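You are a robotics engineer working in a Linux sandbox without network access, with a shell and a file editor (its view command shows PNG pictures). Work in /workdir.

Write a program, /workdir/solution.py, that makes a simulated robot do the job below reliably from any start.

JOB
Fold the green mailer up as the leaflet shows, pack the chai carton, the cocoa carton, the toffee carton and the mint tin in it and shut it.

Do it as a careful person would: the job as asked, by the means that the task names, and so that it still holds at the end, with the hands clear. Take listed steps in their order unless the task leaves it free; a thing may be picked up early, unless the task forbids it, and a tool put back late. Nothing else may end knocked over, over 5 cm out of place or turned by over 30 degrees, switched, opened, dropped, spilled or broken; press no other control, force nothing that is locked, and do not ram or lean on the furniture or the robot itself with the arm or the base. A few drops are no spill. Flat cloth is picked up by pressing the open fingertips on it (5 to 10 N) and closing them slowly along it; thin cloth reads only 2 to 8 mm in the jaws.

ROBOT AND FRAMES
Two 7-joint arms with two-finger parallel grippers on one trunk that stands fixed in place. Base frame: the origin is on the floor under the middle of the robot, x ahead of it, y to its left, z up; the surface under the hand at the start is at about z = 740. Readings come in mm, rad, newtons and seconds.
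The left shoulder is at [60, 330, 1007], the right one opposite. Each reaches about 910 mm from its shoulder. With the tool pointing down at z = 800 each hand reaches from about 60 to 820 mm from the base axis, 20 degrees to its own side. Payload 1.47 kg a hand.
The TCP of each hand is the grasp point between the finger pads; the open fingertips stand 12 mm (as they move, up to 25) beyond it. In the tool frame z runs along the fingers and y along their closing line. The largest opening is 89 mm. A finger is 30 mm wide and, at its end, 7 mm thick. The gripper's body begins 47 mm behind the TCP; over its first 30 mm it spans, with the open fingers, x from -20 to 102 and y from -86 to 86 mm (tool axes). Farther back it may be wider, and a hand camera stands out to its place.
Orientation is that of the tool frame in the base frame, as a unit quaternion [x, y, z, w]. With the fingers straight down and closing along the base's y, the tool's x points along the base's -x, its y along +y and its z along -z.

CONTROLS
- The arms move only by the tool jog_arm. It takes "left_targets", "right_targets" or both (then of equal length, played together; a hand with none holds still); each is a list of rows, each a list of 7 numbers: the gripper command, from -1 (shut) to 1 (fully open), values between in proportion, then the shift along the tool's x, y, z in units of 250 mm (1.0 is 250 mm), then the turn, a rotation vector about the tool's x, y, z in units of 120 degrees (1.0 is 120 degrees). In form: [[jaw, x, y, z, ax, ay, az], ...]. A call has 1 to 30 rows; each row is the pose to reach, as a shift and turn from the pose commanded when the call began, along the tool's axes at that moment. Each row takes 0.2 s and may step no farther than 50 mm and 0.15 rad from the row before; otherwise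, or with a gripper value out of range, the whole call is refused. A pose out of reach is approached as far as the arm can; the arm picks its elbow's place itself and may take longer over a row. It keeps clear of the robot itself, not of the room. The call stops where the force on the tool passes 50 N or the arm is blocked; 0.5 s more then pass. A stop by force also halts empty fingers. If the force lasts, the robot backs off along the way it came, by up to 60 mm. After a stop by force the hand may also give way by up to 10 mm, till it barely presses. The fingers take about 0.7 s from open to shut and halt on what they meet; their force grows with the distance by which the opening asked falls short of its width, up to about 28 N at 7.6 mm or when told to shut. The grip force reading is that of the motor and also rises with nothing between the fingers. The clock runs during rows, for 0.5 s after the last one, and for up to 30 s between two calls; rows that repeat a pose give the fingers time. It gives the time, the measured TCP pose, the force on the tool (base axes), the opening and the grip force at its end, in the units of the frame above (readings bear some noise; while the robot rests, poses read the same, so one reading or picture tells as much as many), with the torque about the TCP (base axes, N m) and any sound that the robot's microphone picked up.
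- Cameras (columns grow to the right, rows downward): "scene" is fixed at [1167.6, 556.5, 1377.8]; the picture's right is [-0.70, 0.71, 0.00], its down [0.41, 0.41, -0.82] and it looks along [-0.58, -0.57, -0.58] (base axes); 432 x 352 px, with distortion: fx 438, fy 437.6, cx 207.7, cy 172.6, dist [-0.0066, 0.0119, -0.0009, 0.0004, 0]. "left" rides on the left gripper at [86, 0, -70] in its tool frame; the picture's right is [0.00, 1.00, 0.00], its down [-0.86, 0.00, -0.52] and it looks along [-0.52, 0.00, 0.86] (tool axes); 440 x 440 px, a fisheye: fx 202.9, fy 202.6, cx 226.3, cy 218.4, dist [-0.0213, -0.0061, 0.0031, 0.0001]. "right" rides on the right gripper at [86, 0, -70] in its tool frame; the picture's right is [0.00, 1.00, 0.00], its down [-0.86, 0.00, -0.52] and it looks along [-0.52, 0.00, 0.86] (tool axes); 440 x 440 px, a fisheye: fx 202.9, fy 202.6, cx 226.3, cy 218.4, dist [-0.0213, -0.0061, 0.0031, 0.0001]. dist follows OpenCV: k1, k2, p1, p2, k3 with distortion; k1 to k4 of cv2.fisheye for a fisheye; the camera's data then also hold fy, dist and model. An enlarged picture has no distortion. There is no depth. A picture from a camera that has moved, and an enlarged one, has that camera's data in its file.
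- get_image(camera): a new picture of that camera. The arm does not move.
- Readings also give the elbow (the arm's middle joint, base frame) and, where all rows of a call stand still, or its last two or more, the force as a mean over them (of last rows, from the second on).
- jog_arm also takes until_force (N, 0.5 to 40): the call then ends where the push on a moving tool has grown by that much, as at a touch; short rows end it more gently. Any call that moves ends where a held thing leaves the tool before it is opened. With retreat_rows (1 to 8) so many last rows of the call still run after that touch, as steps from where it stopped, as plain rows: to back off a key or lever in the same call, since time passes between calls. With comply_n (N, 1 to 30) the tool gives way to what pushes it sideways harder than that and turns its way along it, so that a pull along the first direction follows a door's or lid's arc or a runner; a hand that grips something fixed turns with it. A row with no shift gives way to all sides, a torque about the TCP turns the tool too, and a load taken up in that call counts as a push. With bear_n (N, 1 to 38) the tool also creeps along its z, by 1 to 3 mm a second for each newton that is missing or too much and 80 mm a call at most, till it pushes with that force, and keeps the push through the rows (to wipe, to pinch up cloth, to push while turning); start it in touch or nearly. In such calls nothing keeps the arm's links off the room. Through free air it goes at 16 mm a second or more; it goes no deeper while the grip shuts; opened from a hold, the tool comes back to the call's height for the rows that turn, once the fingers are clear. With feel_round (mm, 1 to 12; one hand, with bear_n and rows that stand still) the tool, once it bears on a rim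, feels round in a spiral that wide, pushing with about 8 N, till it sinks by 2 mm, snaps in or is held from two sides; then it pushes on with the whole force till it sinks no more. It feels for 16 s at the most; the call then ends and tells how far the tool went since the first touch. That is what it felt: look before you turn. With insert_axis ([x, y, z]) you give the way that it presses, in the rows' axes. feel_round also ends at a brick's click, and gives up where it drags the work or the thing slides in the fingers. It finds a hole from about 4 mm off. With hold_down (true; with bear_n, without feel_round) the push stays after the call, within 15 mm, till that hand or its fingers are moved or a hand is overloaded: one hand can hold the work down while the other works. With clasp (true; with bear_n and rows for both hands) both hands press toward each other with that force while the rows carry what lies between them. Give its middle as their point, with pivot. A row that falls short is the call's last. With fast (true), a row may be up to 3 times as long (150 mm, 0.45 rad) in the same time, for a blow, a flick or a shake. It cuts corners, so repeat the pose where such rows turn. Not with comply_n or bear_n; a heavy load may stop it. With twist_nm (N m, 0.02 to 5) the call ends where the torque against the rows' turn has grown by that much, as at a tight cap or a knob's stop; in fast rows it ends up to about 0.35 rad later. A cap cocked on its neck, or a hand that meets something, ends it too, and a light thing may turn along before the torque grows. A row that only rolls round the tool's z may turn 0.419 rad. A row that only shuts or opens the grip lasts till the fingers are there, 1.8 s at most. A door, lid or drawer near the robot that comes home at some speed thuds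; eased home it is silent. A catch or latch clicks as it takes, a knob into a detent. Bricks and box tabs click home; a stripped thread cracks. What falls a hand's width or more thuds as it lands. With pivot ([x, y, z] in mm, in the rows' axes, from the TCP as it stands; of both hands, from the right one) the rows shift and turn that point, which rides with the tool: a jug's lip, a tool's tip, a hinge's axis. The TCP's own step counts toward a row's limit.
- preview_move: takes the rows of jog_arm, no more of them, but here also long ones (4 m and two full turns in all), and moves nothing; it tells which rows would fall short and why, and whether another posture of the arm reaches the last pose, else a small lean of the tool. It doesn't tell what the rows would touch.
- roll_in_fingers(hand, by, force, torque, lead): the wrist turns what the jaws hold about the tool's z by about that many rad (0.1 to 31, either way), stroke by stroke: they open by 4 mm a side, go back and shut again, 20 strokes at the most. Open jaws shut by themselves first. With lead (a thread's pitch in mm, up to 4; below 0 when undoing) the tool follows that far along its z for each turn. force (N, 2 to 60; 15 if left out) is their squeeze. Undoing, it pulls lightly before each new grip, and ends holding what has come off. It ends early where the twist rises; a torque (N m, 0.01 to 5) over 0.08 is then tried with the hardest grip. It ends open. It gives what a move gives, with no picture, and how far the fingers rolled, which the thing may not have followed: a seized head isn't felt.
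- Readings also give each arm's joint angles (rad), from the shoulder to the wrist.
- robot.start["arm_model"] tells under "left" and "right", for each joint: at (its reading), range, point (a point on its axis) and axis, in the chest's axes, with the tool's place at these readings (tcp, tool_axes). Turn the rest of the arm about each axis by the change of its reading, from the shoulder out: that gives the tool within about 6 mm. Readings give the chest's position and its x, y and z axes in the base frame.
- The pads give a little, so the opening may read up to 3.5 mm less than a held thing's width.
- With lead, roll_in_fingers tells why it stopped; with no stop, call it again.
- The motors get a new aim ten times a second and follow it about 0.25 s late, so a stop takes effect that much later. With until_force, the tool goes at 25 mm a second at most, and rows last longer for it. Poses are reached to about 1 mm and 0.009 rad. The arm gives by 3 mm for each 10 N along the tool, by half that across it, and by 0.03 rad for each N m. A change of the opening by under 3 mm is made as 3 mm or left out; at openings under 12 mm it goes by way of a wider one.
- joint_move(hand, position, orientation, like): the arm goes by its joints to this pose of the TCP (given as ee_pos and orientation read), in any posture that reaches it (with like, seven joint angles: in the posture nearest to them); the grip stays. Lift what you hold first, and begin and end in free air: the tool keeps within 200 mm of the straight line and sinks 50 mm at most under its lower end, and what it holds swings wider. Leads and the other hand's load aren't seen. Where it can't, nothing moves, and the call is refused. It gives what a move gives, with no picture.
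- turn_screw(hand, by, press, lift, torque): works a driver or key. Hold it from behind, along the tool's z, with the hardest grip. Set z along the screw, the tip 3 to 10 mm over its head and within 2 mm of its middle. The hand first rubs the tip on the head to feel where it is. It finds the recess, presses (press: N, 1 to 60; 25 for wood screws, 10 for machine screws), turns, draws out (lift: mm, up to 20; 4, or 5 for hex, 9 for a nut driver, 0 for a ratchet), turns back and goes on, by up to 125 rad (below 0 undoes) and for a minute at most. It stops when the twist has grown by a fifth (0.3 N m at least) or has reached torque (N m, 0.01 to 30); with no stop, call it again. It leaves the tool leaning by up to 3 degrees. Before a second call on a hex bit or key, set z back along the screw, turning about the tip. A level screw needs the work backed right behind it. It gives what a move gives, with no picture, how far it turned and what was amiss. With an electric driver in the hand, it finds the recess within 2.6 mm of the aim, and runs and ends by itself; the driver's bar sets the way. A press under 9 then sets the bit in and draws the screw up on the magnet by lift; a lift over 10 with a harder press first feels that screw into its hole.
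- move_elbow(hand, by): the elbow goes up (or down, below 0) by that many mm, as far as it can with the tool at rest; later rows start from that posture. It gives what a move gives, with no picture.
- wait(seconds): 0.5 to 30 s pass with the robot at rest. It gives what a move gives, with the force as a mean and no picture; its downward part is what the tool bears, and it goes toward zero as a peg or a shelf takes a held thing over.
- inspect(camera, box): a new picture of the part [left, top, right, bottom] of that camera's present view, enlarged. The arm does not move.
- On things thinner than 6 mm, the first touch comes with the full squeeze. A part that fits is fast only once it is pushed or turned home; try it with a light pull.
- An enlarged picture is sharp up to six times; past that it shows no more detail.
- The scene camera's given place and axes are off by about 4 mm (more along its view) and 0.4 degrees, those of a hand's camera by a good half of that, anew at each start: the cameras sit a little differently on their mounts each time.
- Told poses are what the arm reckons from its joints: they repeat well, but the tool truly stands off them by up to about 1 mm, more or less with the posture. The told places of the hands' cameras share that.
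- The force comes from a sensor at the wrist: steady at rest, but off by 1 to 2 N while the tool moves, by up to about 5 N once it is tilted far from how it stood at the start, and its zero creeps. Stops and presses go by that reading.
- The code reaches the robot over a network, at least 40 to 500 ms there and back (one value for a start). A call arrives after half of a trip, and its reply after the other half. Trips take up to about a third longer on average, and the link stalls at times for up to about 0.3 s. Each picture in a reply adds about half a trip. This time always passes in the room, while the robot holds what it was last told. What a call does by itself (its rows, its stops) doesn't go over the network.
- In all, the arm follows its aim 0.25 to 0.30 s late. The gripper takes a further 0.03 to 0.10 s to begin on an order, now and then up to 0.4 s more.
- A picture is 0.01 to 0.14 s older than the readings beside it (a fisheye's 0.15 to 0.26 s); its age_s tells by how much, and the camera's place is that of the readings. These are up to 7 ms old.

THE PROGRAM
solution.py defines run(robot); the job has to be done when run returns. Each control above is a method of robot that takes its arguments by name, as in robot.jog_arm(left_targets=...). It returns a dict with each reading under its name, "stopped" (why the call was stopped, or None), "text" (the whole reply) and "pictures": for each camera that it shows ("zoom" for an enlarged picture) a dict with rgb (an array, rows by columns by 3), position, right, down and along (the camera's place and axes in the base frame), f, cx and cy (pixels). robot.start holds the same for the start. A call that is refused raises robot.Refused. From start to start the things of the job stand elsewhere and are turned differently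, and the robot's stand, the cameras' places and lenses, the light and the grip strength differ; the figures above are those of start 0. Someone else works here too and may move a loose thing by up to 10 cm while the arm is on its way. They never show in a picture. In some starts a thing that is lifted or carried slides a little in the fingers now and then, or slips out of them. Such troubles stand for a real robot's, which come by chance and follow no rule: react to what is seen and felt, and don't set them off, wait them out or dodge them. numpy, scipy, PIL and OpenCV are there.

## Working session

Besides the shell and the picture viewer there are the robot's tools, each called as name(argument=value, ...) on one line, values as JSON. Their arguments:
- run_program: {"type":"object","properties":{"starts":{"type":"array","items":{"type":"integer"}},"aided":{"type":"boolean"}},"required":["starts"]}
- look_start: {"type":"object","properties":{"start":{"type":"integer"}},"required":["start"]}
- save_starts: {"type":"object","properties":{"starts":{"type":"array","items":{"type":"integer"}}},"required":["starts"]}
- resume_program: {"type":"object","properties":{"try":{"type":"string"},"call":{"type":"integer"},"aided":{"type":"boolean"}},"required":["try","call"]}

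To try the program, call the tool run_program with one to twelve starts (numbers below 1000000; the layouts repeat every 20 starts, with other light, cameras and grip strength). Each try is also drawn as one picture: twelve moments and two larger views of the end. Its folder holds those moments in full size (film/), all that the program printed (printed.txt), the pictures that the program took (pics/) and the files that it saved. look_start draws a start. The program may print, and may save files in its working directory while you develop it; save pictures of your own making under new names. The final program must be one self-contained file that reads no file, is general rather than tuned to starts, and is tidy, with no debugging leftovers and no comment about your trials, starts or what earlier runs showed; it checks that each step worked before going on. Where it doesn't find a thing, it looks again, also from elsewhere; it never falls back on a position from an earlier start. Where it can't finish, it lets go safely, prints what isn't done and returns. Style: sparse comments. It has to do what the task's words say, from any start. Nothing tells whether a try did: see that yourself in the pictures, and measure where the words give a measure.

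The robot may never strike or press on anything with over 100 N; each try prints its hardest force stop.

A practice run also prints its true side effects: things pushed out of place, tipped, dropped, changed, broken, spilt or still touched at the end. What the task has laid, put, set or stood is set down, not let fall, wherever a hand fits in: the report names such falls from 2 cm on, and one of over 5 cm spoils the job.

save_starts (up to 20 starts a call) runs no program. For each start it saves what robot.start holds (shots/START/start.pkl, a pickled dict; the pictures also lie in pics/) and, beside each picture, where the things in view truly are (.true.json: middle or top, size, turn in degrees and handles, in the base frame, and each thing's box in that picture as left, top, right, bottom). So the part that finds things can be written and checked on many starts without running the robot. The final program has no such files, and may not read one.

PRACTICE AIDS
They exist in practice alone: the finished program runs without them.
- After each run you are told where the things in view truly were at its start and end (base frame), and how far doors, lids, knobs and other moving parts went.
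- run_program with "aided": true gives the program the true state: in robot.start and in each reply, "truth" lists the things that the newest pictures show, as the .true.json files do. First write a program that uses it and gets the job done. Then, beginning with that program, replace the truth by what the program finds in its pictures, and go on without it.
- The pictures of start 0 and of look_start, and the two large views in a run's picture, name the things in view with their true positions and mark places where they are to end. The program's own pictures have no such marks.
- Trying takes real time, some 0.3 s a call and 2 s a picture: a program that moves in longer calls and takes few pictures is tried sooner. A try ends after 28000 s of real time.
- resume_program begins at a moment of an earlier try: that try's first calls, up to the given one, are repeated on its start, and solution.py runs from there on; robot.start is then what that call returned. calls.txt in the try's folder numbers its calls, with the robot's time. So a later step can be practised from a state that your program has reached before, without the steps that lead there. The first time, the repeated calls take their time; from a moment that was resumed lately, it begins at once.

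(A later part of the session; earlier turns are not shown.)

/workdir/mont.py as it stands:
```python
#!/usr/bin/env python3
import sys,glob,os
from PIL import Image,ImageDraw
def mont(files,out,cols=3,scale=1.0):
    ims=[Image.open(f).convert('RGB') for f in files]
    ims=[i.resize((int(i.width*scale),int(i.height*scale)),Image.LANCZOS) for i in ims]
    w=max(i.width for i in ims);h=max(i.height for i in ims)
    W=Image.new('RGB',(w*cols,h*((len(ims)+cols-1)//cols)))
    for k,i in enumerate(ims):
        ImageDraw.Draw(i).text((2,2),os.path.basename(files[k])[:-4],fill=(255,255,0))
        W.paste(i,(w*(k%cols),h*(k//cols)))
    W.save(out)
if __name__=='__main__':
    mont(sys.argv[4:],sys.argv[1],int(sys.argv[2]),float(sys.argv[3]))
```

```bash
cd /workdir && cat src/b_eyes.py
```

```text
def rectangle(x0, x1, y0, y1):
    return [(x0, y0), (x1, y0), (x1, y1), (x0, y1)]


def mirrored(half):
    return half + [(-x, y) for x, y in half[::-1]]


def cut_blank():
    """The mailer's panels as {(name, side): (parent, point on the crease, its axis, outline)}, lying flat."""
    base, front, back, lid = ('base', 0), ('front', 0), ('back', 0), ('lid', 0)
    ear = [(85, 108), (107.8, 106.7), (132.8, 92.3), (132.8, 59.3), (128.5, 55), (85, 55)]
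    wing = [(77, 112.5), (86, 114.3), (104.5, 125.7), (116, 138.3), (126.2, 154.3), (126.2, 186), (77, 203)]
    panels = {base: (None, 0 * X, X, rectangle(-88.2, 88.2, -51.6, 51.6)),
              front: (base, -51.6 * Y, -X, mirrored([(86, -51.6), (86, -110), (11, -110), (5, -100)])),
              back: (base, 51.6 * Y, X, rectangle(-86, 86, 51.6, 109.6)),
              lid: (back, 109.6 * Y, X, rectangle(-77, 77, 109.6, 209.2)),
              ('tuck', 0): (lid, 209.2 * Y, X, mirrored([(72.7, 209.2), (72.7, 240), (68, 254), (51, 262)]))}
    for side in (1, -1):
        for name, parent, crease, outline in (
                ('front ear', front, 85, [(x, -y) for x, y in ear]), ('back ear', back, 85, ear), ('wing', lid, 77, wing),
                ('outer', base, 88.2, rectangle(88.2, 146.4, -53, 53)),
                ('top', ('outer', side), 146.4, rectangle(146.4, 153.1, -49, 49)),
                ('inner', ('top', side), 153.1, rectangle(153.1, 210, -46, 46))):
            panels[name, side] = parent, side * crease * X, -side * Y, [(side * x, y) for x, y in outline]
    return panels


PANELS = cut_blank()
# Length, width and height, and the range of hues.
GOODS = {'chai carton': ((58, 40, 22), (12, 32)), 'cocoa carton': ((60, 40, 20), (4, 30)),
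         'toffee carton': ((55, 36, 20), (250, 295)), 'mint tin': ((54, 36, 18), (186, 212))}
GREEN = (105, 172)


def mailer_faces(angles):
    """The mailer with these creases bent, as faces: (corners, half of the thickness along the normal)."""
    placed, faces = {None: (np.eye(3), 0 * X)}, []
    for name, (parent, crease, axis, outline) in PANELS.items():
        (axes, origin), bend = placed[parent], turn(axis, angles.get(name, 0))
        axes, origin = placed[name] = axes @ bend, origin + axes @ (crease - bend @ crease)
        faces.append((np.array(outline) @ axes[:, :2].T + origin + 1.5 * Z, 1.5 * axes[:, 2]))
    return faces


def block_faces(size):
    foot = np.column_stack([np.array(rectangle(-.5, .5, -.5, .5)) * size[:2], np.zeros(4)])
    top = foot + size[2] * Z
    return [(face, 0 * Z) for face in (top, *(np.array([foot[i - 1], foot[i], top[i], top[i - 1]]) for i in range(4)))]


def grid(*axes):
    return np.stack(np.meshgrid(*axes, indexing='ij'), -1).astype(float)


def ramp(values, low, high):
    return np.clip((values - low) / (high - low), 0, 1).astype(np.float32)


def sample(image, pixels):
    return map_coordinates(image, [pixels[..., 1], pixels[..., 0]], order=1, cval=np.nan)


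class View:
    """A picture. mount is what is known of its camera's error: a shift and a small turn."""

    def __init__(self, camera, data, mount):
        self.camera, self.data, self.mount = camera, data, mount
        self.place = vec(*data['position'])
        self.axes = np.array([data['right'], data['down'], data['along']], float)
        self.rgb = cv2.GaussianBlur(np.asarray(data['rgb'], np.float32), (0, 0), .6)
        self.hue, self.saturation, self.value = cv2.split(cv2.cvtColor(self.rgb, cv2.COLOR_RGB2HSV))
        self.green = self.tinted(GREEN)

    def project(self, points):
        ray = (points - self.place) @ self.axes.T - self.mount[:3]
        x, y, z = np.moveaxis(ray @ Rot.from_rotvec(self.mount[3:]).as_matrix(), -1, 0)
        k = self.data.get('dist', [0] * 5)
        if self.data.get('model') == 'fisheye':
            r = np.hypot(x, y) + 1e-9
            angle = np.arctan2(r, z)
            scale = angle * np.polyval([*k[::-1], 1], np.minimum(angle, 1.4) ** 2) / r
            x, y = x * scale, y * scale
        else:
            x, y = x / z, y / z
            r2 = x * x + y * y
            scale = np.polyval([k[4], k[1], k[0], 1], r2) + 2 * k[2] * y + 2 * k[3] * x
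            x, y = x * scale + k[3] * r2, y * scale + k[2] * r2
        return np.stack([self.data['cx'] + self.data['f'] * x, self.data['cy'] + self.data.get('fy', self.data['f']) * y], -1)

    def tinted(self, hues):
        off = np.abs(wrap(self.hue - np.mean(hues))) - np.ptp(hues) / 2
        return ramp(off, 6, 0) * ramp(self.saturation, .15, .35) * ramp(self.value * self.saturation, 6, 14)

    def colours(self, points):
        pixels = self.project(points)
        return np.stack([sample(self.rgb[..., i], pixels) for i in range(3)], -1)

    @cached_property
    def foreign(self):
        """How unlike the table's each pixel's colour is, whatever its shade."""
        def tint(rgb):
            return np.diff(np.log(rgb + 12), axis=-1)

        seen = self.colours(grid(np.arange(400, 950, 10), np.arange(-280, 200, 10), [TABLE]).reshape(-1, 3))
        seen = seen[(seen.min(1) > .55 * seen.max(1)) & (seen[:, 1] > 60)]
        table = np.median(tint(seen[seen[:, 0] >= np.median(seen[:, 0])]), 0)
        return ramp(np.linalg.norm(tint(self.rgb) - table, axis=-1), .07, .2)

    def outline(self, faces, frame, step):
        """Points on a thing's silhouette, in its frame, and for each the picture's step for 1 mm outward."""
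        eye = frame.local(self.place)
        mask, points, along = np.zeros(np.multiply(self.hue.shape, 2), np.uint8), [], []
        for corners, half in faces:
            corners = corners + half * np.sign(half @ (eye - corners[0]))
            rim = []
            for a, b in zip(corners, np.roll(corners, -1, 0)):
                count = int(np.linalg.norm(b - a) / step) + 1
                edge = [a + (i + .5) / count * (b - a) for i in range(count)]
                rim += [a, *edge]
                points += edge
                along += [unit(b - a)] * count
            cv2.fillPoly(mask, [np.int32(np.round(32 * self.project(frame.world(rim))))], 1, shift=4)
        points, mask = np.array(points), np.float32(mask)
        pixels = self.project(frame.world(points))
        across = (self.project(frame.world(points + along)) - pixels)[:, ::-1] * [1, -1]
        across *= (self.data['f'] / np.linalg.norm(points - eye, axis=1) / np.linalg.norm(across, axis=1))[:, None]
        way = np.nan_to_num(sample(mask, 2 * (pixels - 6 * across)) - sample(mask, 2 * (pixels + 6 * across)))
        beside = sample(mask, 2 * (pixels + 3 * way[:, None] * across))
        keep = (np.abs(way) > .9) & (beside < .5)
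        return points[keep], (way[:, None] * across)[keep]


def contrast(views, image, faces, frame, shifts=0 * X, gap=4):
    """How well a thing's silhouette shows in the views if it lies at this place, 1 at best."""
    total, count = 0, 1
    for view in views:
        points, out = view.outline(faces, frame, 3 * gap)
        pixels = view.project(frame.world(points) + np.reshape(shifts, (-1, 1, 3)))
        total += np.nansum(sample(image(view), pixels - gap * out) - sample(image(view), pixels + gap * out), 1)
        count += len(points)
    return total / count


def search(views, image, faces, frames, reach, step):
    """The best place within reach of one of these."""
    steps = np.arange(-(reach // step), reach // step + 1) * step
    shifts = grid(steps, steps, [0]).reshape(-1, 3)
    scores = np.array([contrast(views, image, faces, frame, shifts, step) for frame in frames])
    i, k = np.unravel_index(scores.argmax(), scores.shape)
    return Frame(*(frames[i].origin + shifts[k])[:2], frames[i].yaw)


def refine(views, image, faces, frame, reaches=(8, 5, 3), calibrate=False):
    """Fit a thing's place, and the cameras' mounts if asked, to the edges near its silhouette."""
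    mounts = {view.camera: view.mount for view in views if calibrate}
    slack = np.ravel([vec(3, 3, 5, .005, .005, .005) * (1 if camera == 'scene' else .5) for camera in mounts])

    def misfit(values):
        for mount, part in zip(mounts.values(), (values[3:] * slack).reshape(-1, 6)):
            mount[:] = part
        return np.concatenate([values[3:], (values[:3] - first) / 50] + [
            np.sum((view.project(Frame(*values[:3]).world(points)) - seen) * out, 1) / np.linalg.norm(out, axis=1)
            for view, points, out, seen in edges])

    first = vec(*frame.origin[:2], frame.yaw)
    values = np.r_[first, np.ravel(list(mounts.values())) / slack]
    for reach in reaches:
        edges = []
        for view in views:
            points, out = view.outline(faces, frame, 6)
            line = view.project(frame.world(points)) + np.linspace(-reach, reach, 41)[:, None, None] * out
            pixel = out / np.linalg.norm(out, axis=1, keepdims=True)
            drop = np.nan_to_num(np.mean([sample(image(view), line - k * pixel) - sample(image(view), line + k * pixel)
                                          for k in (.5, 1.5, 2.5)], 0))
            best = drop.argmax(0)
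            good = (drop.max(0) > .4) & (best % 40 > 0)
            edges.append((view, points[good], out[good], line[best, np.arange(len(best))][good]))
        values = least_squares(misfit, values, loss='cauchy', f_scale=.8).x
        misfit(values)
        frame = Frame(*values[:3])
    return frame


def green(view):
    return view.green


def foreign(view):
    return view.foreign


def find_blank(views):
    spots = grid(np.arange(200, 900, 5), np.arange(-400, 500, 5), [TABLE + 3])[:, :, 0]
    seen = np.nan_to_num([sample(view.green, view.project(spots)) for view in views]).sum(0) > 1.3
    _, labels, stats, _ = cv2.connectedComponentsWithStats(cv2.dilate(np.uint8(seen), np.ones((5, 5), np.uint8)))
    if len(stats) < 2:
        return None
    middle = spots[labels == 1 + stats[1:, 4].argmax()].mean(0)
    faces, frames = mailer_faces({}), [Frame(*(middle - turn(Z, yaw) @ BALANCE)[:2], yaw) for yaw in range(0, 360, 6)]
    frame = search(views, green, faces, frames, 60, 12)
    return refine(views, green, faces, frame, (18, 12, 8))


def find_table_edge(views, beyond):
    """The y of the table's left edge: a step in colour that all the views put on the same line."""
    xs, ys = np.arange(380, 950, 3), np.arange(beyond - 10, beyond + 400, 1)
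    scores = []
    for slope in np.linspace(-.04, .04, 9):
        spots = grid(xs, ys, [TABLE])[:, :, 0]
        spots[..., 1] += slope * (spots[..., 0] - 520)
        score = 0
        for view in views:
            shade = uniform_filter(np.log(np.nan_to_num(view.colours(spots)) + 12), (7, 5, 1))
            step = np.linalg.norm(shade[:, 6:] - shade[:, :-6], axis=-1)
            score = score + np.sqrt(np.minimum(step, .15)).mean(0)
        scores.append(score[10:-10] - np.minimum(score[20:], score[:-20]))
    return ys[13 + np.max(scores, 0).argmax()]


def find_good(views, name):
    size, hues = GOODS[name]
    faces, images = block_faces(size), {}
    for view in views:
        bright = ramp(view.value * view.saturation, 45, 75)
        images[view] = view.tinted(hues) * view.foreign * {'chai carton': bright, 'cocoa carton': 1 - bright}.get(name, 1)
    spots = grid(np.arange(300, 1020, 4), np.arange(-450, 400, 4), [TABLE + size[2] / 2])[:, :, 0]
    votes = uniform_filter(np.nan_to_num([sample(images[view], view.project(spots)) for view in views]).sum(0), 9)
    found = []
    for _ in range(3):
        spot = spots.reshape(-1, 3)[votes.argmax()]
        votes[np.linalg.norm(spots - spot, axis=-1) < 45] = 0
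        frame = search(views, images.get, faces, [Frame(*spot[:2], yaw) for yaw in range(0, 180, 12)], 12, 4)
        frame = refine(views, foreign, faces, frame, (6, 4, 3))
        found.append((contrast(views, images.get, faces, frame)[0] * max(0, contrast(views, foreign, faces, frame)[0]), frame))
    return sorted(found, key=lambda f: -f[0])


def find_obstacles(views):
    """Points above the goods' height behind which no view shows bare table."""
    spots = grid(np.arange(560, 1020, 6), np.arange(-480, 360, 6), TABLE + vec(36, 56, 76, 100, 130, 160))
    seen = np.array([sample(cv2.blur(view.foreign, (3, 3)), view.project(spots)) for view in views])
    return spots[binary_opening(~(seen < .4).any(0), np.ones((3, 3, 1)))]
```

```bash
cd /workdir && cat src/d_fold.py src/f_lid.py
```

```text
# The mailer is worked with its lid toward the robot: side +1 (its +x) is the left hand's.
HAND = {1: 'left', -1: 'right'}
UPRIGHT = tool(Z, -Y)
FRONT, BACK = -1, 1
BALANCE = vec(0, 48, 0)
# Ways of the shut fingertips, in and out: x, y, height, and the hand's outward and backward slope.
EAR_SWEEPS = {
    BACK: ([(205, 66, 70, 1.5, -.3), (126, 82, 17, 1.5, -.3), (127, 62, 17, 1.4, -.6), (126, 44, 17, 1.2, -.75),
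            (116, 26, 17, 1, -.55), (100, 14, 17, .8, -.35), (85, 6, 17, .5, -.25), (70, 8, 17, .3, -.25),
            (60, 16, 17, .2, -.3), (53, 24, 17, .1, -.35)],
           [(60, 16, 17, .2, -.3), (70, 8, 17, .3, -.25), (85, 6, 17, .5, -.25), (104, 8, 24, .8, -.35), (175, -10, 80, 1, -.2)]),
    FRONT: ([(190, -85, 80, 1, 0), (120, -90, 7, 1, 0), (125, -62, 7, 1, 0), (122, -45, 7, 1, 0), (112, -29, 6, 1, -.1),
             (95, -19, 6, .8, -.15), (80, -19, 6, .5, -.15), (66, -19, 6, .3, -.12), (54, -22.5, 6, .2, -.1)],
            [(66, -19, 6, .2, -.12), (80, -19, 6, .5, -.15), (98, -19, 8, .8, -.15), (175, -25, 80, 1, 0)])}


def on_wall(end, angle, opening=0, back=0, outward=0, lift=0, roll=0):
    """A pinch on the front wall from its free edge, or on the back wall from between ear and wing."""
    wall = turn(X, end * angle)
    x, along, camera = (73, turn(Z, 33) @ X, -Y) if end == BACK else (32, turn(Z, 20) @ -Y, -X)
    point = vec(0, 51.6 * end, 1.5 + lift) + wall @ (vec(x, (31 + outward) * end, 0) + back * along)
    return point, wall @ turn(along, roll) @ tool(along, camera), opening


def on_side(side, opening=0, lift=0):
    return vec(84.9 * side, -7, 22 + lift), tool(vec(0, -.12, 1), -Y), opening


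def on_corner(side, opening=0, lift=0):
    """A grip on a finished side wall that leaves room for the lid's flaps."""
    return vec(84.9 * side, -22 - lift / 2, 38 + lift), tool(vec(0, -.55, 1), -Y), opening


def behind(gap=0, aside=0, lift=0):
    """The right hand's shut fingers as a stop behind the back wall."""
    axes = tool(vec(-1, .45, .65), -Y)
    return vec(-8 - aside, 53.3 + gap, 43 + lift) + Y * (np.abs(axes[1, :2]) @ [15, 6.8]), axes, 0


def astride(side, x, z, lean, opening=55, pad=1):
    """Open fingers across a side flap, by the place of the inner (1) or outer (-1) pad's tip."""
    c, s = cs(lean)
    half = pad * opening / 2
    return vec(side * (x + half * c), -7, z - half * s), tool(vec(side * s, -.12 * min(1, 2 * c), c), -Y), opening


class Job:
    def __init__(self, robot):
        self.arms = Arms(robot)
        self.eyes = Eyes(self.arms)
        self.box = None

    def move(self, side, *tips, **how):
        self.arms.go({HAND[side]: [self.box.tip(*t) for t in tips]}, **how)

    def rise(self, side, by=90):
        self.arms.go({HAND[side]: [self.arms.shifted(HAND[side], by * Z)]})

    def slide(self, shift):
        """Drag the flat blank under the fingertips; it follows them about half of the way."""
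        shift = shift * min(1, 110 / np.linalg.norm(shift))
        start = Frame(*(self.box.origin - shift / 2)[:2], 90)
        self.arms.go({'left': [start.tip(h * Z, UPRIGHT, 89) for h in (60, 4)]})
        self.arms.press('left', 8)
        self.arms.go({'left': [self.arms.shifted('left', 2 * shift)]}, step=20)
        self.rise(1, 60)

    def spin(self, degrees):
        """Turn the flat blank under the fingertips of both hands."""
        middle = Frame(*self.box.world(BALANCE)[:2], 90)

        def spot(side, angle):
            return turn(Z, angle) @ vec(85 * side, 0, 0)

        self.arms.go({HAND[s]: [middle.tip(spot(s, -degrees) + h * Z, tool(vec(.25 * s, 0, 1), s * X)) for h in (60, 7)] for s in HAND})
        for hand in HANDS:
            self.arms.press(hand, 7)
        self.arms.go({HAND[s]: [self.arms.shifted(HAND[s], middle.axes @ (spot(s, a) - spot(s, -degrees)))
                                for a in span(-degrees, degrees)] for s in HAND})
        self.arms.go({hand: [self.arms.shifted(hand, 60 * Z)] for hand in HANDS})

    def raise_wall(self, end, middle):
        """Pinch a wall where it overhangs the table and overfold it; it is then held upright with the blank at middle."""
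        start = self.box
        roll, outward = (-12, -8) if end == BACK else (0, 0)
        self.move(1, on_wall(end, 0, 24, 66, outward, 60, roll), on_wall(end, 0, 24, 66, outward, 0, roll),
                  on_wall(end, 0, 24, 10, roll=roll))
        self.move(1, on_wall(end, 0, 24, roll=roll), on_wall(end, 0, 10, roll=roll), on_wall(end, 0), step=10, settle=3)
        self.arms.go({'left': [start.toward(middle, (a - 50) / 70).tip(*on_wall(end, a, lift=2 * cs(1.4 * a)[1]))
                               for a in span(0, 128, 6)]})
        self.box = middle
        zero = self.moment(end)
        for angle in span(131, 137 if end == BACK else 149, 3):
            self.move(1, on_wall(end, angle, lift=(130 - angle) / 4))
            print('moment', self.moment(end) - zero)
            if abs(self.moment(end) - zero) > (.55 if end == BACK else .9):
                break
        self.arms.wait(8)
        self.move(1, *[on_wall(end, a, lift=.5) for a in span(angle, 90)])

    def moment(self, end):
        """The left hand's torque about a wall's crease."""
        arm = (self.arms.pose('left')[0] - self.box.world([0, 51.6 * end, 1.5])) / 1000
        return (self.arms.torque('left') + np.cross(arm, self.arms.force('left'))) @ self.box.axes[:, 0]

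    def carry(self, side, grip, goal):
        point, axes, opening = grip
        path = [self.box.toward(goal, u).tip(point + Z, axes, opening) for u in span(0, 1, .1)]
        self.arms.go({HAND[side]: [*path, goal.tip(*grip)]})
        self.box = goal

    def fold_ear(self, side, end):
        """Sweep an ear round by its foot, far enough for it to spring back to square."""
        def at(x, y, z, outward, backward):
            axes = tool(vec(side * outward, backward, 1), vec(side * backward, -1, -backward))
            return vec(side * x, y, z + np.abs(axes[2, :2]) @ [15, 6.8]), axes

        there, away = EAR_SWEEPS[end]
        self.move(side, *[at(*key) for key in there[:2]])
        self.move(side, *[at(*key) for key in there[2:]], step=10)
        self.arms.wait(3)
        self.move(side, *[at(*key) for key in away], step=25)

    def roll_side(self, side, grip, tipping):
        """Raise a side flap from below and roll it over the ears.

        Where the table is under the flap, the other hand first tips the box by some degrees."""
        def tipped(by, point, axes, opening):
            edge, tilt = vec(-89 * side, 0, 0), turn(Y, -side * by)
            return self.box.tip(edge + tilt @ (point - edge), tilt @ axes, opening)

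        worker, holder = HAND[side], HAND[-side]
        self.move(side, astride(side, 250, 210, 50))
        self.arms.go({holder: [tipped(by, *grip) for by in span(0, tipping)]}, swing=.1)
        self.arms.go({worker: [tipped(tipping, *astride(side, x, z, 90)) for x, z in ((250, 30), (240, -50), (172, -50))]})
        paths = {worker: [], holder: []}
        for angle in span(-27, 108, 6):
            c, s = cs(angle)
            lean = np.clip(115 - angle, 50, 90)
            by = max(0, tipping + lean - 90)
            paths[worker].append(tipped(by, *astride(side, 88.2 + 87 * c, 1.5 + 87 * s, lean)))
            paths[holder].append(tipped(by, *grip))
        self.arms.go(paths, step=15)
        over = [(42, 50, 55), (42, 30, 55), (40, 15, 50), (32, 5, 44), (22, 0, 37)]
        self.move(side, *[astride(side, 90.5, *key, -1) for key in over], step=5, swing=.1)
        self.move(side, *[astride(side, 90.5, z, 0, opening, -1) for z, opening in ((21, 30), (23, 14))], step=2)
        self.move(side, on_side(side, 7, 1), step=2, settle=2)
        for lift in (-3, -6, -9):
            self.move(side, on_side(side, 7, lift), step=2)

    def fold_tuck(self):
        """Pinch the upright lid's tuck flap at its end and crease it."""
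        def at(angle, opening=0, back=0):
            flap, along = turn(X, angle), turn(Y, -22) @ X
            return vec(0, 51.6, 159.1) + flap @ (vec(56, 0, 29) + back * along), flap @ tool(along, Z), opening

        self.move(1, at(0, 60, 75), at(0, 60, 10))
        self.move(1, at(0, 50), at(0, 10), at(0), step=10, settle=3)
        self.move(1, *[at(a) for a in span(0, 124)])
        self.arms.wait(4)
        self.move(1, *[at(a) for a in span(124, 70)], at(70, 24), at(70, 24), at(70, 24, 100))

    def fold_wing(self, side):
        """Push a wing round with one open finger, then squeeze it against the lid so that it springs back to square."""
        def at(angle, radius, opening, swing):
            axes = tool(vec(side * cs(swing)[0], cs(swing)[1], .7), Z)
            across = axes[:, 1] * np.sign(axes[1, 1])
            corner = vec(side * (77 + radius * cs(angle)[0]), 51.6 - radius * cs(angle)[1], 112)
            return corner + across * opening / 2 - 15 * axes[:, 0], axes, opening

        self.move(side, at(-20, 100, 50, 10), at(-50, 42, 50, 15))
        self.move(side, *[at(a, np.interp(a, [-50, 0, 60], [42, 30, 36]), 50, np.interp(a, [40, 100], [15, 0]))
                          for a in span(-50, 115)], step=10)
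        self.move(side, *[at(a, 36, 36 * cs(a)[1] + np.interp(a, [115, 135], [12, 1.5]), 0) for a in span(115, 162)], step=5)
        self.arms.wait(3)
        self.move(side, at(120, 45, 50, 0), at(90, 60, 70, 0), at(35, 120, 70, 0), step=20)

    def shut_lid(self):
        """One finger leads the lid down while the other bends the tuck flap in behind the front wall."""
        def on_lid(angle, along, bend=0, beyond=0):
            return vec(0, 51.6, 59.5) + turn(X, angle) @ (along * Z + turn(X, bend) @ vec(0, 1.5, beyond))

        def between(rear, front):
            return (rear + front) / 2, tool(np.cross(X, rear - front), -X), np.linalg.norm(rear - front)

        def guide(angle, along, bend, beyond, lag=0):
            return between(on_lid(angle - lag, along), on_lid(angle, 99.6, bend, beyond))

        def press(angle, opening, slope):
            return between(on_lid(angle, 66), on_lid(angle, 66) - opening * turn(X, slope) @ Y)

        point, axes, opening = between(vec(0, 62, 152), on_lid(0, 99.6, 66, 38))
        self.move(-1, behind(20, 110, 40), behind(15, 20))
        self.move(-1, behind(), step=5)
        self.move(1, (point - 50 * axes[:, 2], axes, opening))
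        self.move(1, (point, axes, opening), between(vec(0, 62, 140), on_lid(2, 99.6, 90, 36)), step=15)
        for key in ((20, 74, 104, 36, 5), (35, 68, 110, 36, 2), (48, 66, 116, 35), (58, 66, 116, 34), (66, 66, 112, 33)):
            self.move(1, guide(*key), step=8)
        for key in ((68, 62, 25), (78, 62, 12), (86, 62, 4), (89, 62, 2), (91, 62, 2)):
            self.move(1, press(*key), step=8)
```

```bash
cd /workdir && cat dev/e8.py dev/e9.py dev/e11.py dev/dbg.py dev/vis.py
```

```text
def fold(j,E):
    j.raise_wall(FRONT,j.box); j.carry(1,on_wall(FRONT,90),Frame(490,E-82,60))
    j.move(1,on_wall(FRONT,90,30),on_wall(FRONT,90,30),on_wall(FRONT,90,30,120))
    true_box(j); zoom(j)
    j.move(1,(vec(165,110,150),tool(vec(1,.2,.8),vec(0,-1,0)),24))
    j.raise_wall(BACK,Frame(480,E-75,90)); zoom(j)
    for end in (BACK,FRONT): j.fold_ear(-1,end)
    zoom(j)
    j.roll_side(-1,on_wall(BACK,90,lift=.5),40); zoom(j)
    j.move(-1,on_side(-1,0,-2))
    j.move(1,on_wall(BACK,88,24),on_wall(BACK,88,24),on_wall(BACK,88,24,100),on_wall(BACK,88,24,130,lift=20))
    zoom(j)
    for end in (BACK,FRONT): j.fold_ear(1,end)
    j.roll_side(1,on_side(-1,0,-2),0); zoom(j)
    for s in (1,-1): j.move(s,on_side(s,36),on_side(s,36),on_side(s,36,150))
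def run(robot):
    j=Job(robot); T=true_box(j); E=EDGES[int(T['green mailer']['centre'][0])]
    try:
        j.arms.go({'left':[(vec(450,200,1000),turn(Z,a)@tool(Z,X),40) for a in (-120,-60,0)],'right':[(vec(330,-400,1130),turn(Z,a)@tool(Z,X),0) for a in (120,60,0)]})
        j.edge=E; y0=j.box.yaw
        for i in range(10):
            true_box(j); spin=wrap(163-j.box.yaw)
            if abs(spin)>30:
                shift=vec(490,E-140,TABLE)-j.box.world(BALANCE)
                if np.linalg.norm(shift)>55: j.slide(shift)
                else: j.spin(np.clip(spin,-65,65))
            else:
                reach=min(j.box.world([(18,-88,0),(46,-77,0)])[:,1])
                shift=vec(np.clip(j.box.origin[0],490,530)-j.box.origin[0],E+12-reach,0)
                if abs(shift[0])>25 or abs(shift[1])>7: j.slide(shift)
                else: break
        if abs(y0)<100: return
        fold(j,E)
    except Failed as e: print('FAILED',e)
    true_box(j); zoom(j)
def lid(j):
    j.move(1,(vec(190,50,220),tool(vec(1,0,.8),-Y),60))
    j.fold_tuck(); zoom(j); j.fold_wing(1); zoom(j)
    p,r,o=on_corner(1,30,50)
    j.move(1,(p+40*X,r,o),(p,r,o),on_corner(1,30),on_corner(1),settle=3)
    p,r,o=on_corner(-1,30,50)
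    j.move(-1,on_corner(-1,30),on_corner(-1,30),(p,r,o),(p-70*X,r,o))
    j.fold_wing(-1); zoom(j)
    j.move(1,on_corner(1,30),on_corner(1,30),on_corner(1,30,50),(vec(170,-45,110),UPRIGHT,50),(vec(120,40,240),UPRIGHT,50))
    true_box(j); j.shut_lid(); j.rise(1); j.move(-1,behind(15,20),behind(20,140,60)); j.arms.wait(10); zoom(j)
def run(robot):
    j=Job(robot); true_box(j)
    try:
        j.move(1,(vec(200,-7,220),UPRIGHT,40))
        j.move(-1,on_side(-1,30),on_side(-1),settle=3)
        j.carry(-1,on_side(-1),Frame(475,55,90))
        j.move(-1,on_side(-1,30),on_side(-1,30),on_side(-1,30,16),on_corner(-1,30),on_corner(-1),settle=3); true_box(j)
        lid(j)
    except Failed as e: print('FAILED',e)
    true_box(j); zoom(j,size=220)
def run(robot):
    j=Job(robot); T=true_box(j); E=EDGES[int(T['green mailer']['centre'][0])]
    def shoot():
        for h in HANDS: robot.get_image(camera=h)
    try:
        c=j.box.world(BALANCE); DOWN=tool(vec(-.6,0,1),X)
        j.arms.go({HAND[s]:[(vec(c[0]-40,c[1]+s*130,930),turn(Z,-s*a)@tool(Z,X),89) for a in (120,)] for s in HAND},settle=2); shoot()
        j.arms.go({HAND[s]:[(vec(c[0]-40,c[1]+s*130,930),turn(Z,-s*a)@tool(Z,X),89) for a in (60,0)] for s in HAND},settle=2); shoot()
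        j.arms.go({HAND[s]:[(vec(740,E-240+s*130,930),DOWN,89)] for s in HAND},settle=2); shoot(); robot.get_image(camera='scene')
        j.arms.go({HAND[s]:[(vec(450,E-200+s*180,930),tool(Z,X),89)] for s in HAND})
        for i in range(5):
            true_box(j); spin=wrap(145-j.box.yaw)
            if abs(spin)<10: break
            shift=vec(470,E-140,TABLE)-j.box.world(BALANCE)
            if np.linalg.norm(shift)>45:
                j.arms.go({'right':[(vec(420,E-400,930),tool(Z,X),0)]}); j.slide(shift*.8)
            else: j.spin(np.clip(spin*.7,-45,45))
    except Failed as e: print('FAILED',e)
    true_box(j)


_LOG=open('log.txt','w') if not globals().get('LOCAL') else None
_print=print
def print(*a):
    if _LOG: _LOG.write(' '.join(map(str,a))+'\n'); _LOG.flush()
    elif not globals().get('QUIET'): _print(*a)
def _truth(L): return {t['name'].replace('green mailer ',''):t for t in L.get('truth',[])}
_OLD={}
def _state(T,B=None,delta=False):
    if delta:
        val=lambda t:vec(t['now']) if 'now' in t else vec(*t.get('centre',[0])[:2],t.get('yaw',0),t.get('tilt',0))*2
        T={n:t for n,t in T.items() if np.abs(val(t)-_OLD.get(n,0)).max()>1.9}; _OLD.update({n:val(t) for n,t in T.items()})
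    m=T.get('green mailer'); o=''
    if m: o+='M %s %.0f t%.0f '%(','.join('%.0f'%v for v in (B.local(m['centre']) if B else m['centre'])),m['yaw'],m['tilt'])
    return o+' '.join('%s=%.0f'%(''.join(w[0] for w in n.split()) if ' ' in n else n,t['now']) for n,t in sorted(T.items()) if 'now' in t and (delta or abs(t['now'])>1.5))
def _note(s,reply):
    prev=s.last; s.last=L=reply; s.heard+=reply['text']; B=JOB.box or Frame(0,0,0); o='t%.0f'%L['time']
    for h in HANDS:
        p,R=s.pose(h); f=lambda v:','.join('%.0f'%x for x in v); moved=np.linalg.norm(p-prev[h+'_ee_pos'])>.6 or abs(prev[h+'_opening']-s.opening(h))>1
        F=s.force(h)@B.axes
        if moved or np.abs(s.force(h)-prev[h+'_ft_force']).max()>2: o+=' |%s'%h[0].upper()+(' %s o%.0f'%(f(B.local(p+R[:,2]*finger_length(s.opening(h)))),s.opening(h)) if moved else '')+(' F'+f(F) if np.abs(F).max()>.5 else '')+(' T'+f(100*s.torque(h)@B.axes) if np.abs(s.torque(h)).max()>.15 else '')
    if globals().get('JOINTS'): o+=' q'+' '.join(','.join('%.1f'%v for v in L[h+'_joint angles']) for h in HANDS if np.linalg.norm(s.pose(h)[0]-prev[h+'_ee_pos'])>20)
    ex=[l for l in L['text'].split('\n') if l and not l.startswith(('left_','right_','time','chest','stopped')) and 'joints allow' not in l and 'so far' not in l]
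    print(o,'|',_state(_truth(L),B,1),L['stopped'] or '',ex or '',s.robot.report(globals().get('ALLCON')) if not _LOG else '')
Arms.note=_note
_ji=Job.__init__
def _init(s,robot):
    global JOB; JOB=s; s.box=None; _ji(s,robot)
Job.__init__=_init
def true_box(j,cam='scene'):
    T=_truth(j.arms.robot.get_image(camera=cam)); m=T['green mailer']; print('  TRUE',_state(T,j.box)); j.box=Frame(*m['centre'][:2],m['yaw']); return T
def zoom(j,P=(0,0,50),size=330):
    r=j.arms.robot
    if not hasattr(j,'_sc'): j._sc=r.start['pictures'].get('scene') or r.get_image(camera='scene')['pictures']['scene']
    c=j._sc; d=j.box.world(P)-c['position']; z=d@c['along']; u,v=c['cx']+c['f']*(d@c['right'])/z,c['cy']+c['f']*(d@c['down'])/z; w=c['f']*size/2/z
    u=np.clip(u,w,432-w);v=np.clip(v,w,352-w); r=r.inspect(camera='scene',box=[int(u-w),int(v-w),int(u+w),int(v+w)]); print('  ZOOM',_state(_truth(r),j.box)); return _truth(r)
EDGES=dict(zip([598,497,559,502,506,476,487,521,488,508,629,519,610,500,535,565,623,447,543,504],[228,230,125,228,220,230,235,122,127,132,232,125,225,230,226,135,282,272,220,240]))
if 'Eyes' not in globals():
    class Eyes:
        def __init__(s,a): pass
if not hasattr(Job,'look'): Job.look=true_box
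import sys,glob,json,time; sys.path.insert(0,'/workdir/dev')
from ortho import load
from PIL import Image
open('/tmp/all.py','w').write(''.join(open(f).read() for f in sorted(glob.glob('/workdir/src/*.py')))); exec(compile(open('/tmp/all.py').read(),'/tmp/all.py','exec'))
ES=[228,230,125,228,220,230,235,122,127,132,232,125,225,230,226,135,282,272,220,240]
def truth(n):
    o={}
    for f in glob.glob(f'/workdir/shots/{n%20}/pics/*.true.json'):
        d=json.load(open(f)); d=d if isinstance(d,list) else d.get('things',d)
        for t in d: o[t['name']]=t
    return o
def views(files,M=None):
    M=M or {c:np.zeros(6) for c in ('scene','left','right')}
    return [View(f.split('_')[-1][:-4],load(f),M[f.split('_')[-1][:-4]]) for f in files]
def err(f,t,p=360): return '%.1f,%.1f,%.1f'%(*(f.origin-t['centre'])[:2],wrap(f.yaw-t['yaw'],p))
def draw(v,faces,frame,im=None,k=1,col=(255,0,0)):
    im=cv2.resize(np.uint8(v.data['rgb']),None,fx=k,fy=k,interpolation=cv2.INTER_CUBIC) if im is None else im
    for p in v.project(frame.world(v.outline(faces,frame,6)[0])): cv2.circle(im,tuple(np.int32(np.round((p+.5)*k-.5))),0,col,-1)
    return im
def sheet(ims,cols):
    h=max(i.shape[0] for i in ims);w=max(i.shape[1] for i in ims); ims=[np.pad(i,((0,h-i.shape[0]),(0,w-i.shape[1]),(0,0))) for i in ims]; ims+=[ims[0]*0]*(-len(ims)%cols)
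    Image.fromarray(np.vstack([np.hstack(ims[i:i+cols]) for i in range(0,len(ims),cols)])).save('/workdir/pics/m.png')
```

```bash
cd /workdir && ls runs/024_start20/pics | head -40; cat dev/ortho.py; cat shots/0/pics/000_scene.true.json | head -c 3500; ls start0/pics
```

```text
000_left.json
000_left.png
000_right.json
000_right.png
000_scene.json
000_scene.png
001_scene.json
001_scene.png
003_left.json
003_left.png
004_right.json
004_right.png
007_left.json
007_left.png
008_right.json
008_right.png
010_left.json
010_left.png
011_right.json
011_right.png
012_scene.json
012_scene.png
014_scene.json
014_scene.png
024_scene.json
024_scene.png
033_scene.json
033_scene.png
042_scene.json
042_scene.png
052_scene.json
052_scene.png
061_scene.json
061_scene.png
import json,numpy as np,cv2,sys,glob
from PIL import Image
def load(f):
    c=json.load(open(f[:-4]+'.json')); c={k:(np.array(v) if isinstance(v,list) else v) for k,v in c.items()}; c['rgb']=np.array(Image.open(f).convert('RGB')); return c
def project(c,P):
    d=P-c['position']; x,y,z=d@c['right'],d@c['down'],d@c['along']
    if c.get('model')=='fisheye':
        r=np.hypot(x,y)+1e-9; t=np.arctan2(r,z); k=c['dist']; s=t*(1+k[0]*t**2+k[1]*t**4+k[2]*t**6+k[3]*t**8)/r; x,y=x*s,y*s
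    else:
        x,y=x/z,y/z
        if 'dist' in c:
            k1,k2,p1,p2,k3=c['dist']; r2=x*x+y*y; s=1+k1*r2+k2*r2**2+k3*r2**3
            x,y=x*s+2*p1*x*y+p2*(r2+2*x*x),y*s+p1*(r2+2*y*y)+2*p2*x*y
    return np.stack([c['cx']+c['f']*x,c['cy']+c.get('fy',c['f'])*y],-1)
def ortho(c,O,yaw,xr,yr,k,z=743):
    a=np.radians(yaw); X,Y=np.meshgrid(np.arange(xr[0],xr[1],1/k),np.arange(yr[1],yr[0],-1/k))
    P=np.stack([O[0]+X*np.cos(a)-Y*np.sin(a),O[1]+X*np.sin(a)+Y*np.cos(a),X*0+z],-1)
    uv=project(c,P).astype(np.float32); return cv2.remap(c['rgb'],uv[...,0],uv[...,1],cv2.INTER_CUBIC)
if __name__=='__main__':
    fs=sorted(glob.glob('runs/004_start0/pics/*zoom.png'))[:6]
    k=3;out=None
    for f in fs:
        o=ortho(load(f),[598,99],-169,(-230,230),(-130,280),k)
        if out is None: out=o
        else:
            m=cv2.erode((o.sum(2)>0).astype(np.uint8),np.ones((9,9)))>0; out[m]=o[m]
    out=np.clip(out*1.3,0,255).astype(np.uint8)
    for x in range(-220,230,10):
        for y in range(-120,280,10):
            cv2.circle(out,((x+230)*k,(280-y)*k),2 if x%50==0 and y%50==0 else 0,(255,0,0),-1)
    Image.fromarray(out).save('pics/m.png')
{"time_s": 0.0, "things": [{"name": "green mailer", "centre": [598.0, 99.0, 741.0], "size": [176.0, 103.0, 3.0], "yaw": -169.0, "tilt": 0, "foot_top_z": [740.0, 743.0], "box": [196, 192, 279, 254]}, {"name": "chai carton", "centre": [819.0, 47.0, 751.0], "size": [58.0, 40.0, 22.0], "yaw": -152.0, "tilt": 0, "foot_top_z": [740.0, 762.0], "box": [128, 242, 160, 274]}, {"name": "green mailer inside", "top": [599.0, 95.0, 743.0], "size": [132.0, 76.0], "yaw": -169.0}, {"name": "cocoa carton", "centre": [753.0, -141.0, 750.0], "size": [60.0, 40.0, 20.0], "yaw": -87.0, "tilt": 0, "foot_top_z": [740.0, 760.0], "box": [99, 188, 131, 213]},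 {"name": "toffee carton", "centre": [818.0, -46.0, 750.0], "size": [55.0, 36.0, 20.0], "yaw": 98.0, "tilt": 0, "foot_top_z": [740.0, 760.0], "box": [100, 222, 132, 249]}, {"name": "mint tin", "centre": [873.0, -157.0, 749.0], "size": [54.0, 36.0, 18.0], "yaw": -69.0, "tilt": 0, "foot_top_z": [740.0, 758.0], "box": [49, 212, 80, 230]}, {"name": "leaflet", "centre": [571.0, -339.0, 873.0], "size": [420.0, 193.0, 265.0], "yaw": -180.0, "tilt": 0, "foot_top_z": [740.0, 1005.0], "box": [25, 35, 204, 190]}, {"name": "green mailer right lid wing", "centre": [532.0, -76.0, 741.0], "handles": [[514.0, -90.0, 741.0]], "moves": "turns", "axis": [-0.19, 0.98, 0.0], "pivot": [552.0, -70.0, 741.0], "now": 0.0, "shut_open": [90.0, 0.0], "box": [186, 167, 217, 186]}, {"name": "green mailer tuck flap", "centre": [642.0, -131.0, 741.0], "handles": [[645.0, -148.0, 741.0]], "moves": "turns", "axis": [-0.98, -0.19, 0.0], "pivot": [637.0, -106.0, 741.0], "now": -0.0, "shut_open": [90.0, 0.0], "box": [131, 169, 181, 204]}, {"name": "green mailer lid", "centre": [628.0, -57.0, 741.0], "moves": "turns", "axis": [-0.98, -0.19, 0.0], "pivot": [619.0, -8.0, 741.0], "now": -0.0, "shut_open": [90.0, 0.0], "box": [142, 173, 216, 221]}, {"name": "green mailer right back ear", "centre": [507.0, 1.0, 741.0], "handles": [[490.0, 2.0, 741.0]], "moves": "turns", "axis": [-0.19, 0.98, 0.0], "pivot": [530.0, 4.0, 741.0], "now": 0.0, "shut_open": [90.0, 0.0], "box": [218, 178, 247, 192]}, {"name": "green mailer right front ear", "centre": [478.0, 157.0, 741.0], "handles": [[462.0, 150.0, 741.0]], "moves": "turns", "axis": [-0.19, 0.98, 0.0], "pivot": [500.0, 163.0, 741.0], "now": -0.0, "shut_open": [90.0, 0.0], "box": [280, 198, 305, 217]}, {"name": "green mailer right wall top", "centre": [451.0, 71.0, 741.0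], "moves": "turns", "axis": [-0.19, 0.98, 0.0], "pivot": [454.0, 72.0, 741.0], "now": -0.0, "shut_open": [90.0, 0.0], "box": [252, 179, 290, 193]}, {"name": "green mailer right inner wall", "centre": [420.0, 65.0, 741.0], "handles": [[400.0, 61.0, 741.0]], "moves": "turns", "axis": [-0.19, 0.98, 0.0], "pivot": [448.0, 71.0, 741.0], "now": -0.0, "shut_open": [90.0, 0.0], "box": [253, 168, 298, 192]}, {"name": "green mailer right outer wall", "centre": [483.0, 77.0, 741.0], "moves": "turns", "axis": [-0.19, 0.98, 0.0], "pivot": [511.0, 83.0, 741.0], "now": -0.0, "shut_open": [90.0, 0.0], "box": [239, 179, 290, 207]}, {"name": "green mailer back wall", "centre": [613.0, 20.0, 741.0], "moves": "turns", "axis": [-0.98, -0.19, 0.0], "pivot": [608.0, 49.0, 741.0], "now": -0.0, "shut_open": [90.0, 0.0], "box": [175, 184, 238, 234]}]}000_left.json
000_left.png
000_right.json
000_right.png
000_scene.json
000_scene.png
```

```bash
cd /workdir && python3 mont.py pics/m.png 4 1 $(for r in 20 27 31; do ls runs/024_start$r/pics/*.png | sed -n '3p;8p;9p;10p'; done); for r in 20; do ls runs/024_start$r/pics/*.png; done
```

```text
runs/024_start20/pics/000_left.png
runs/024_start20/pics/000_right.png
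runs/024_start20/pics/000_scene.png
runs/024_start20/pics/001_scene.png
runs/024_start20/pics/003_left.png
runs/024_start20/pics/004_right.png
runs/024_start20/pics/007_left.png
runs/024_start20/pics/008_right.png
runs/024_start20/pics/010_left.png
runs/024_start20/pics/011_right.png
runs/024_start20/pics/012_scene.png
runs/024_start20/pics/014_scene.png
runs/024_start20/pics/024_scene.png
runs/024_start20/pics/033_scene.png
runs/024_start20/pics/042_scene.png
runs/024_start20/pics/052_scene.png
runs/024_start20/pics/061_scene.png
```

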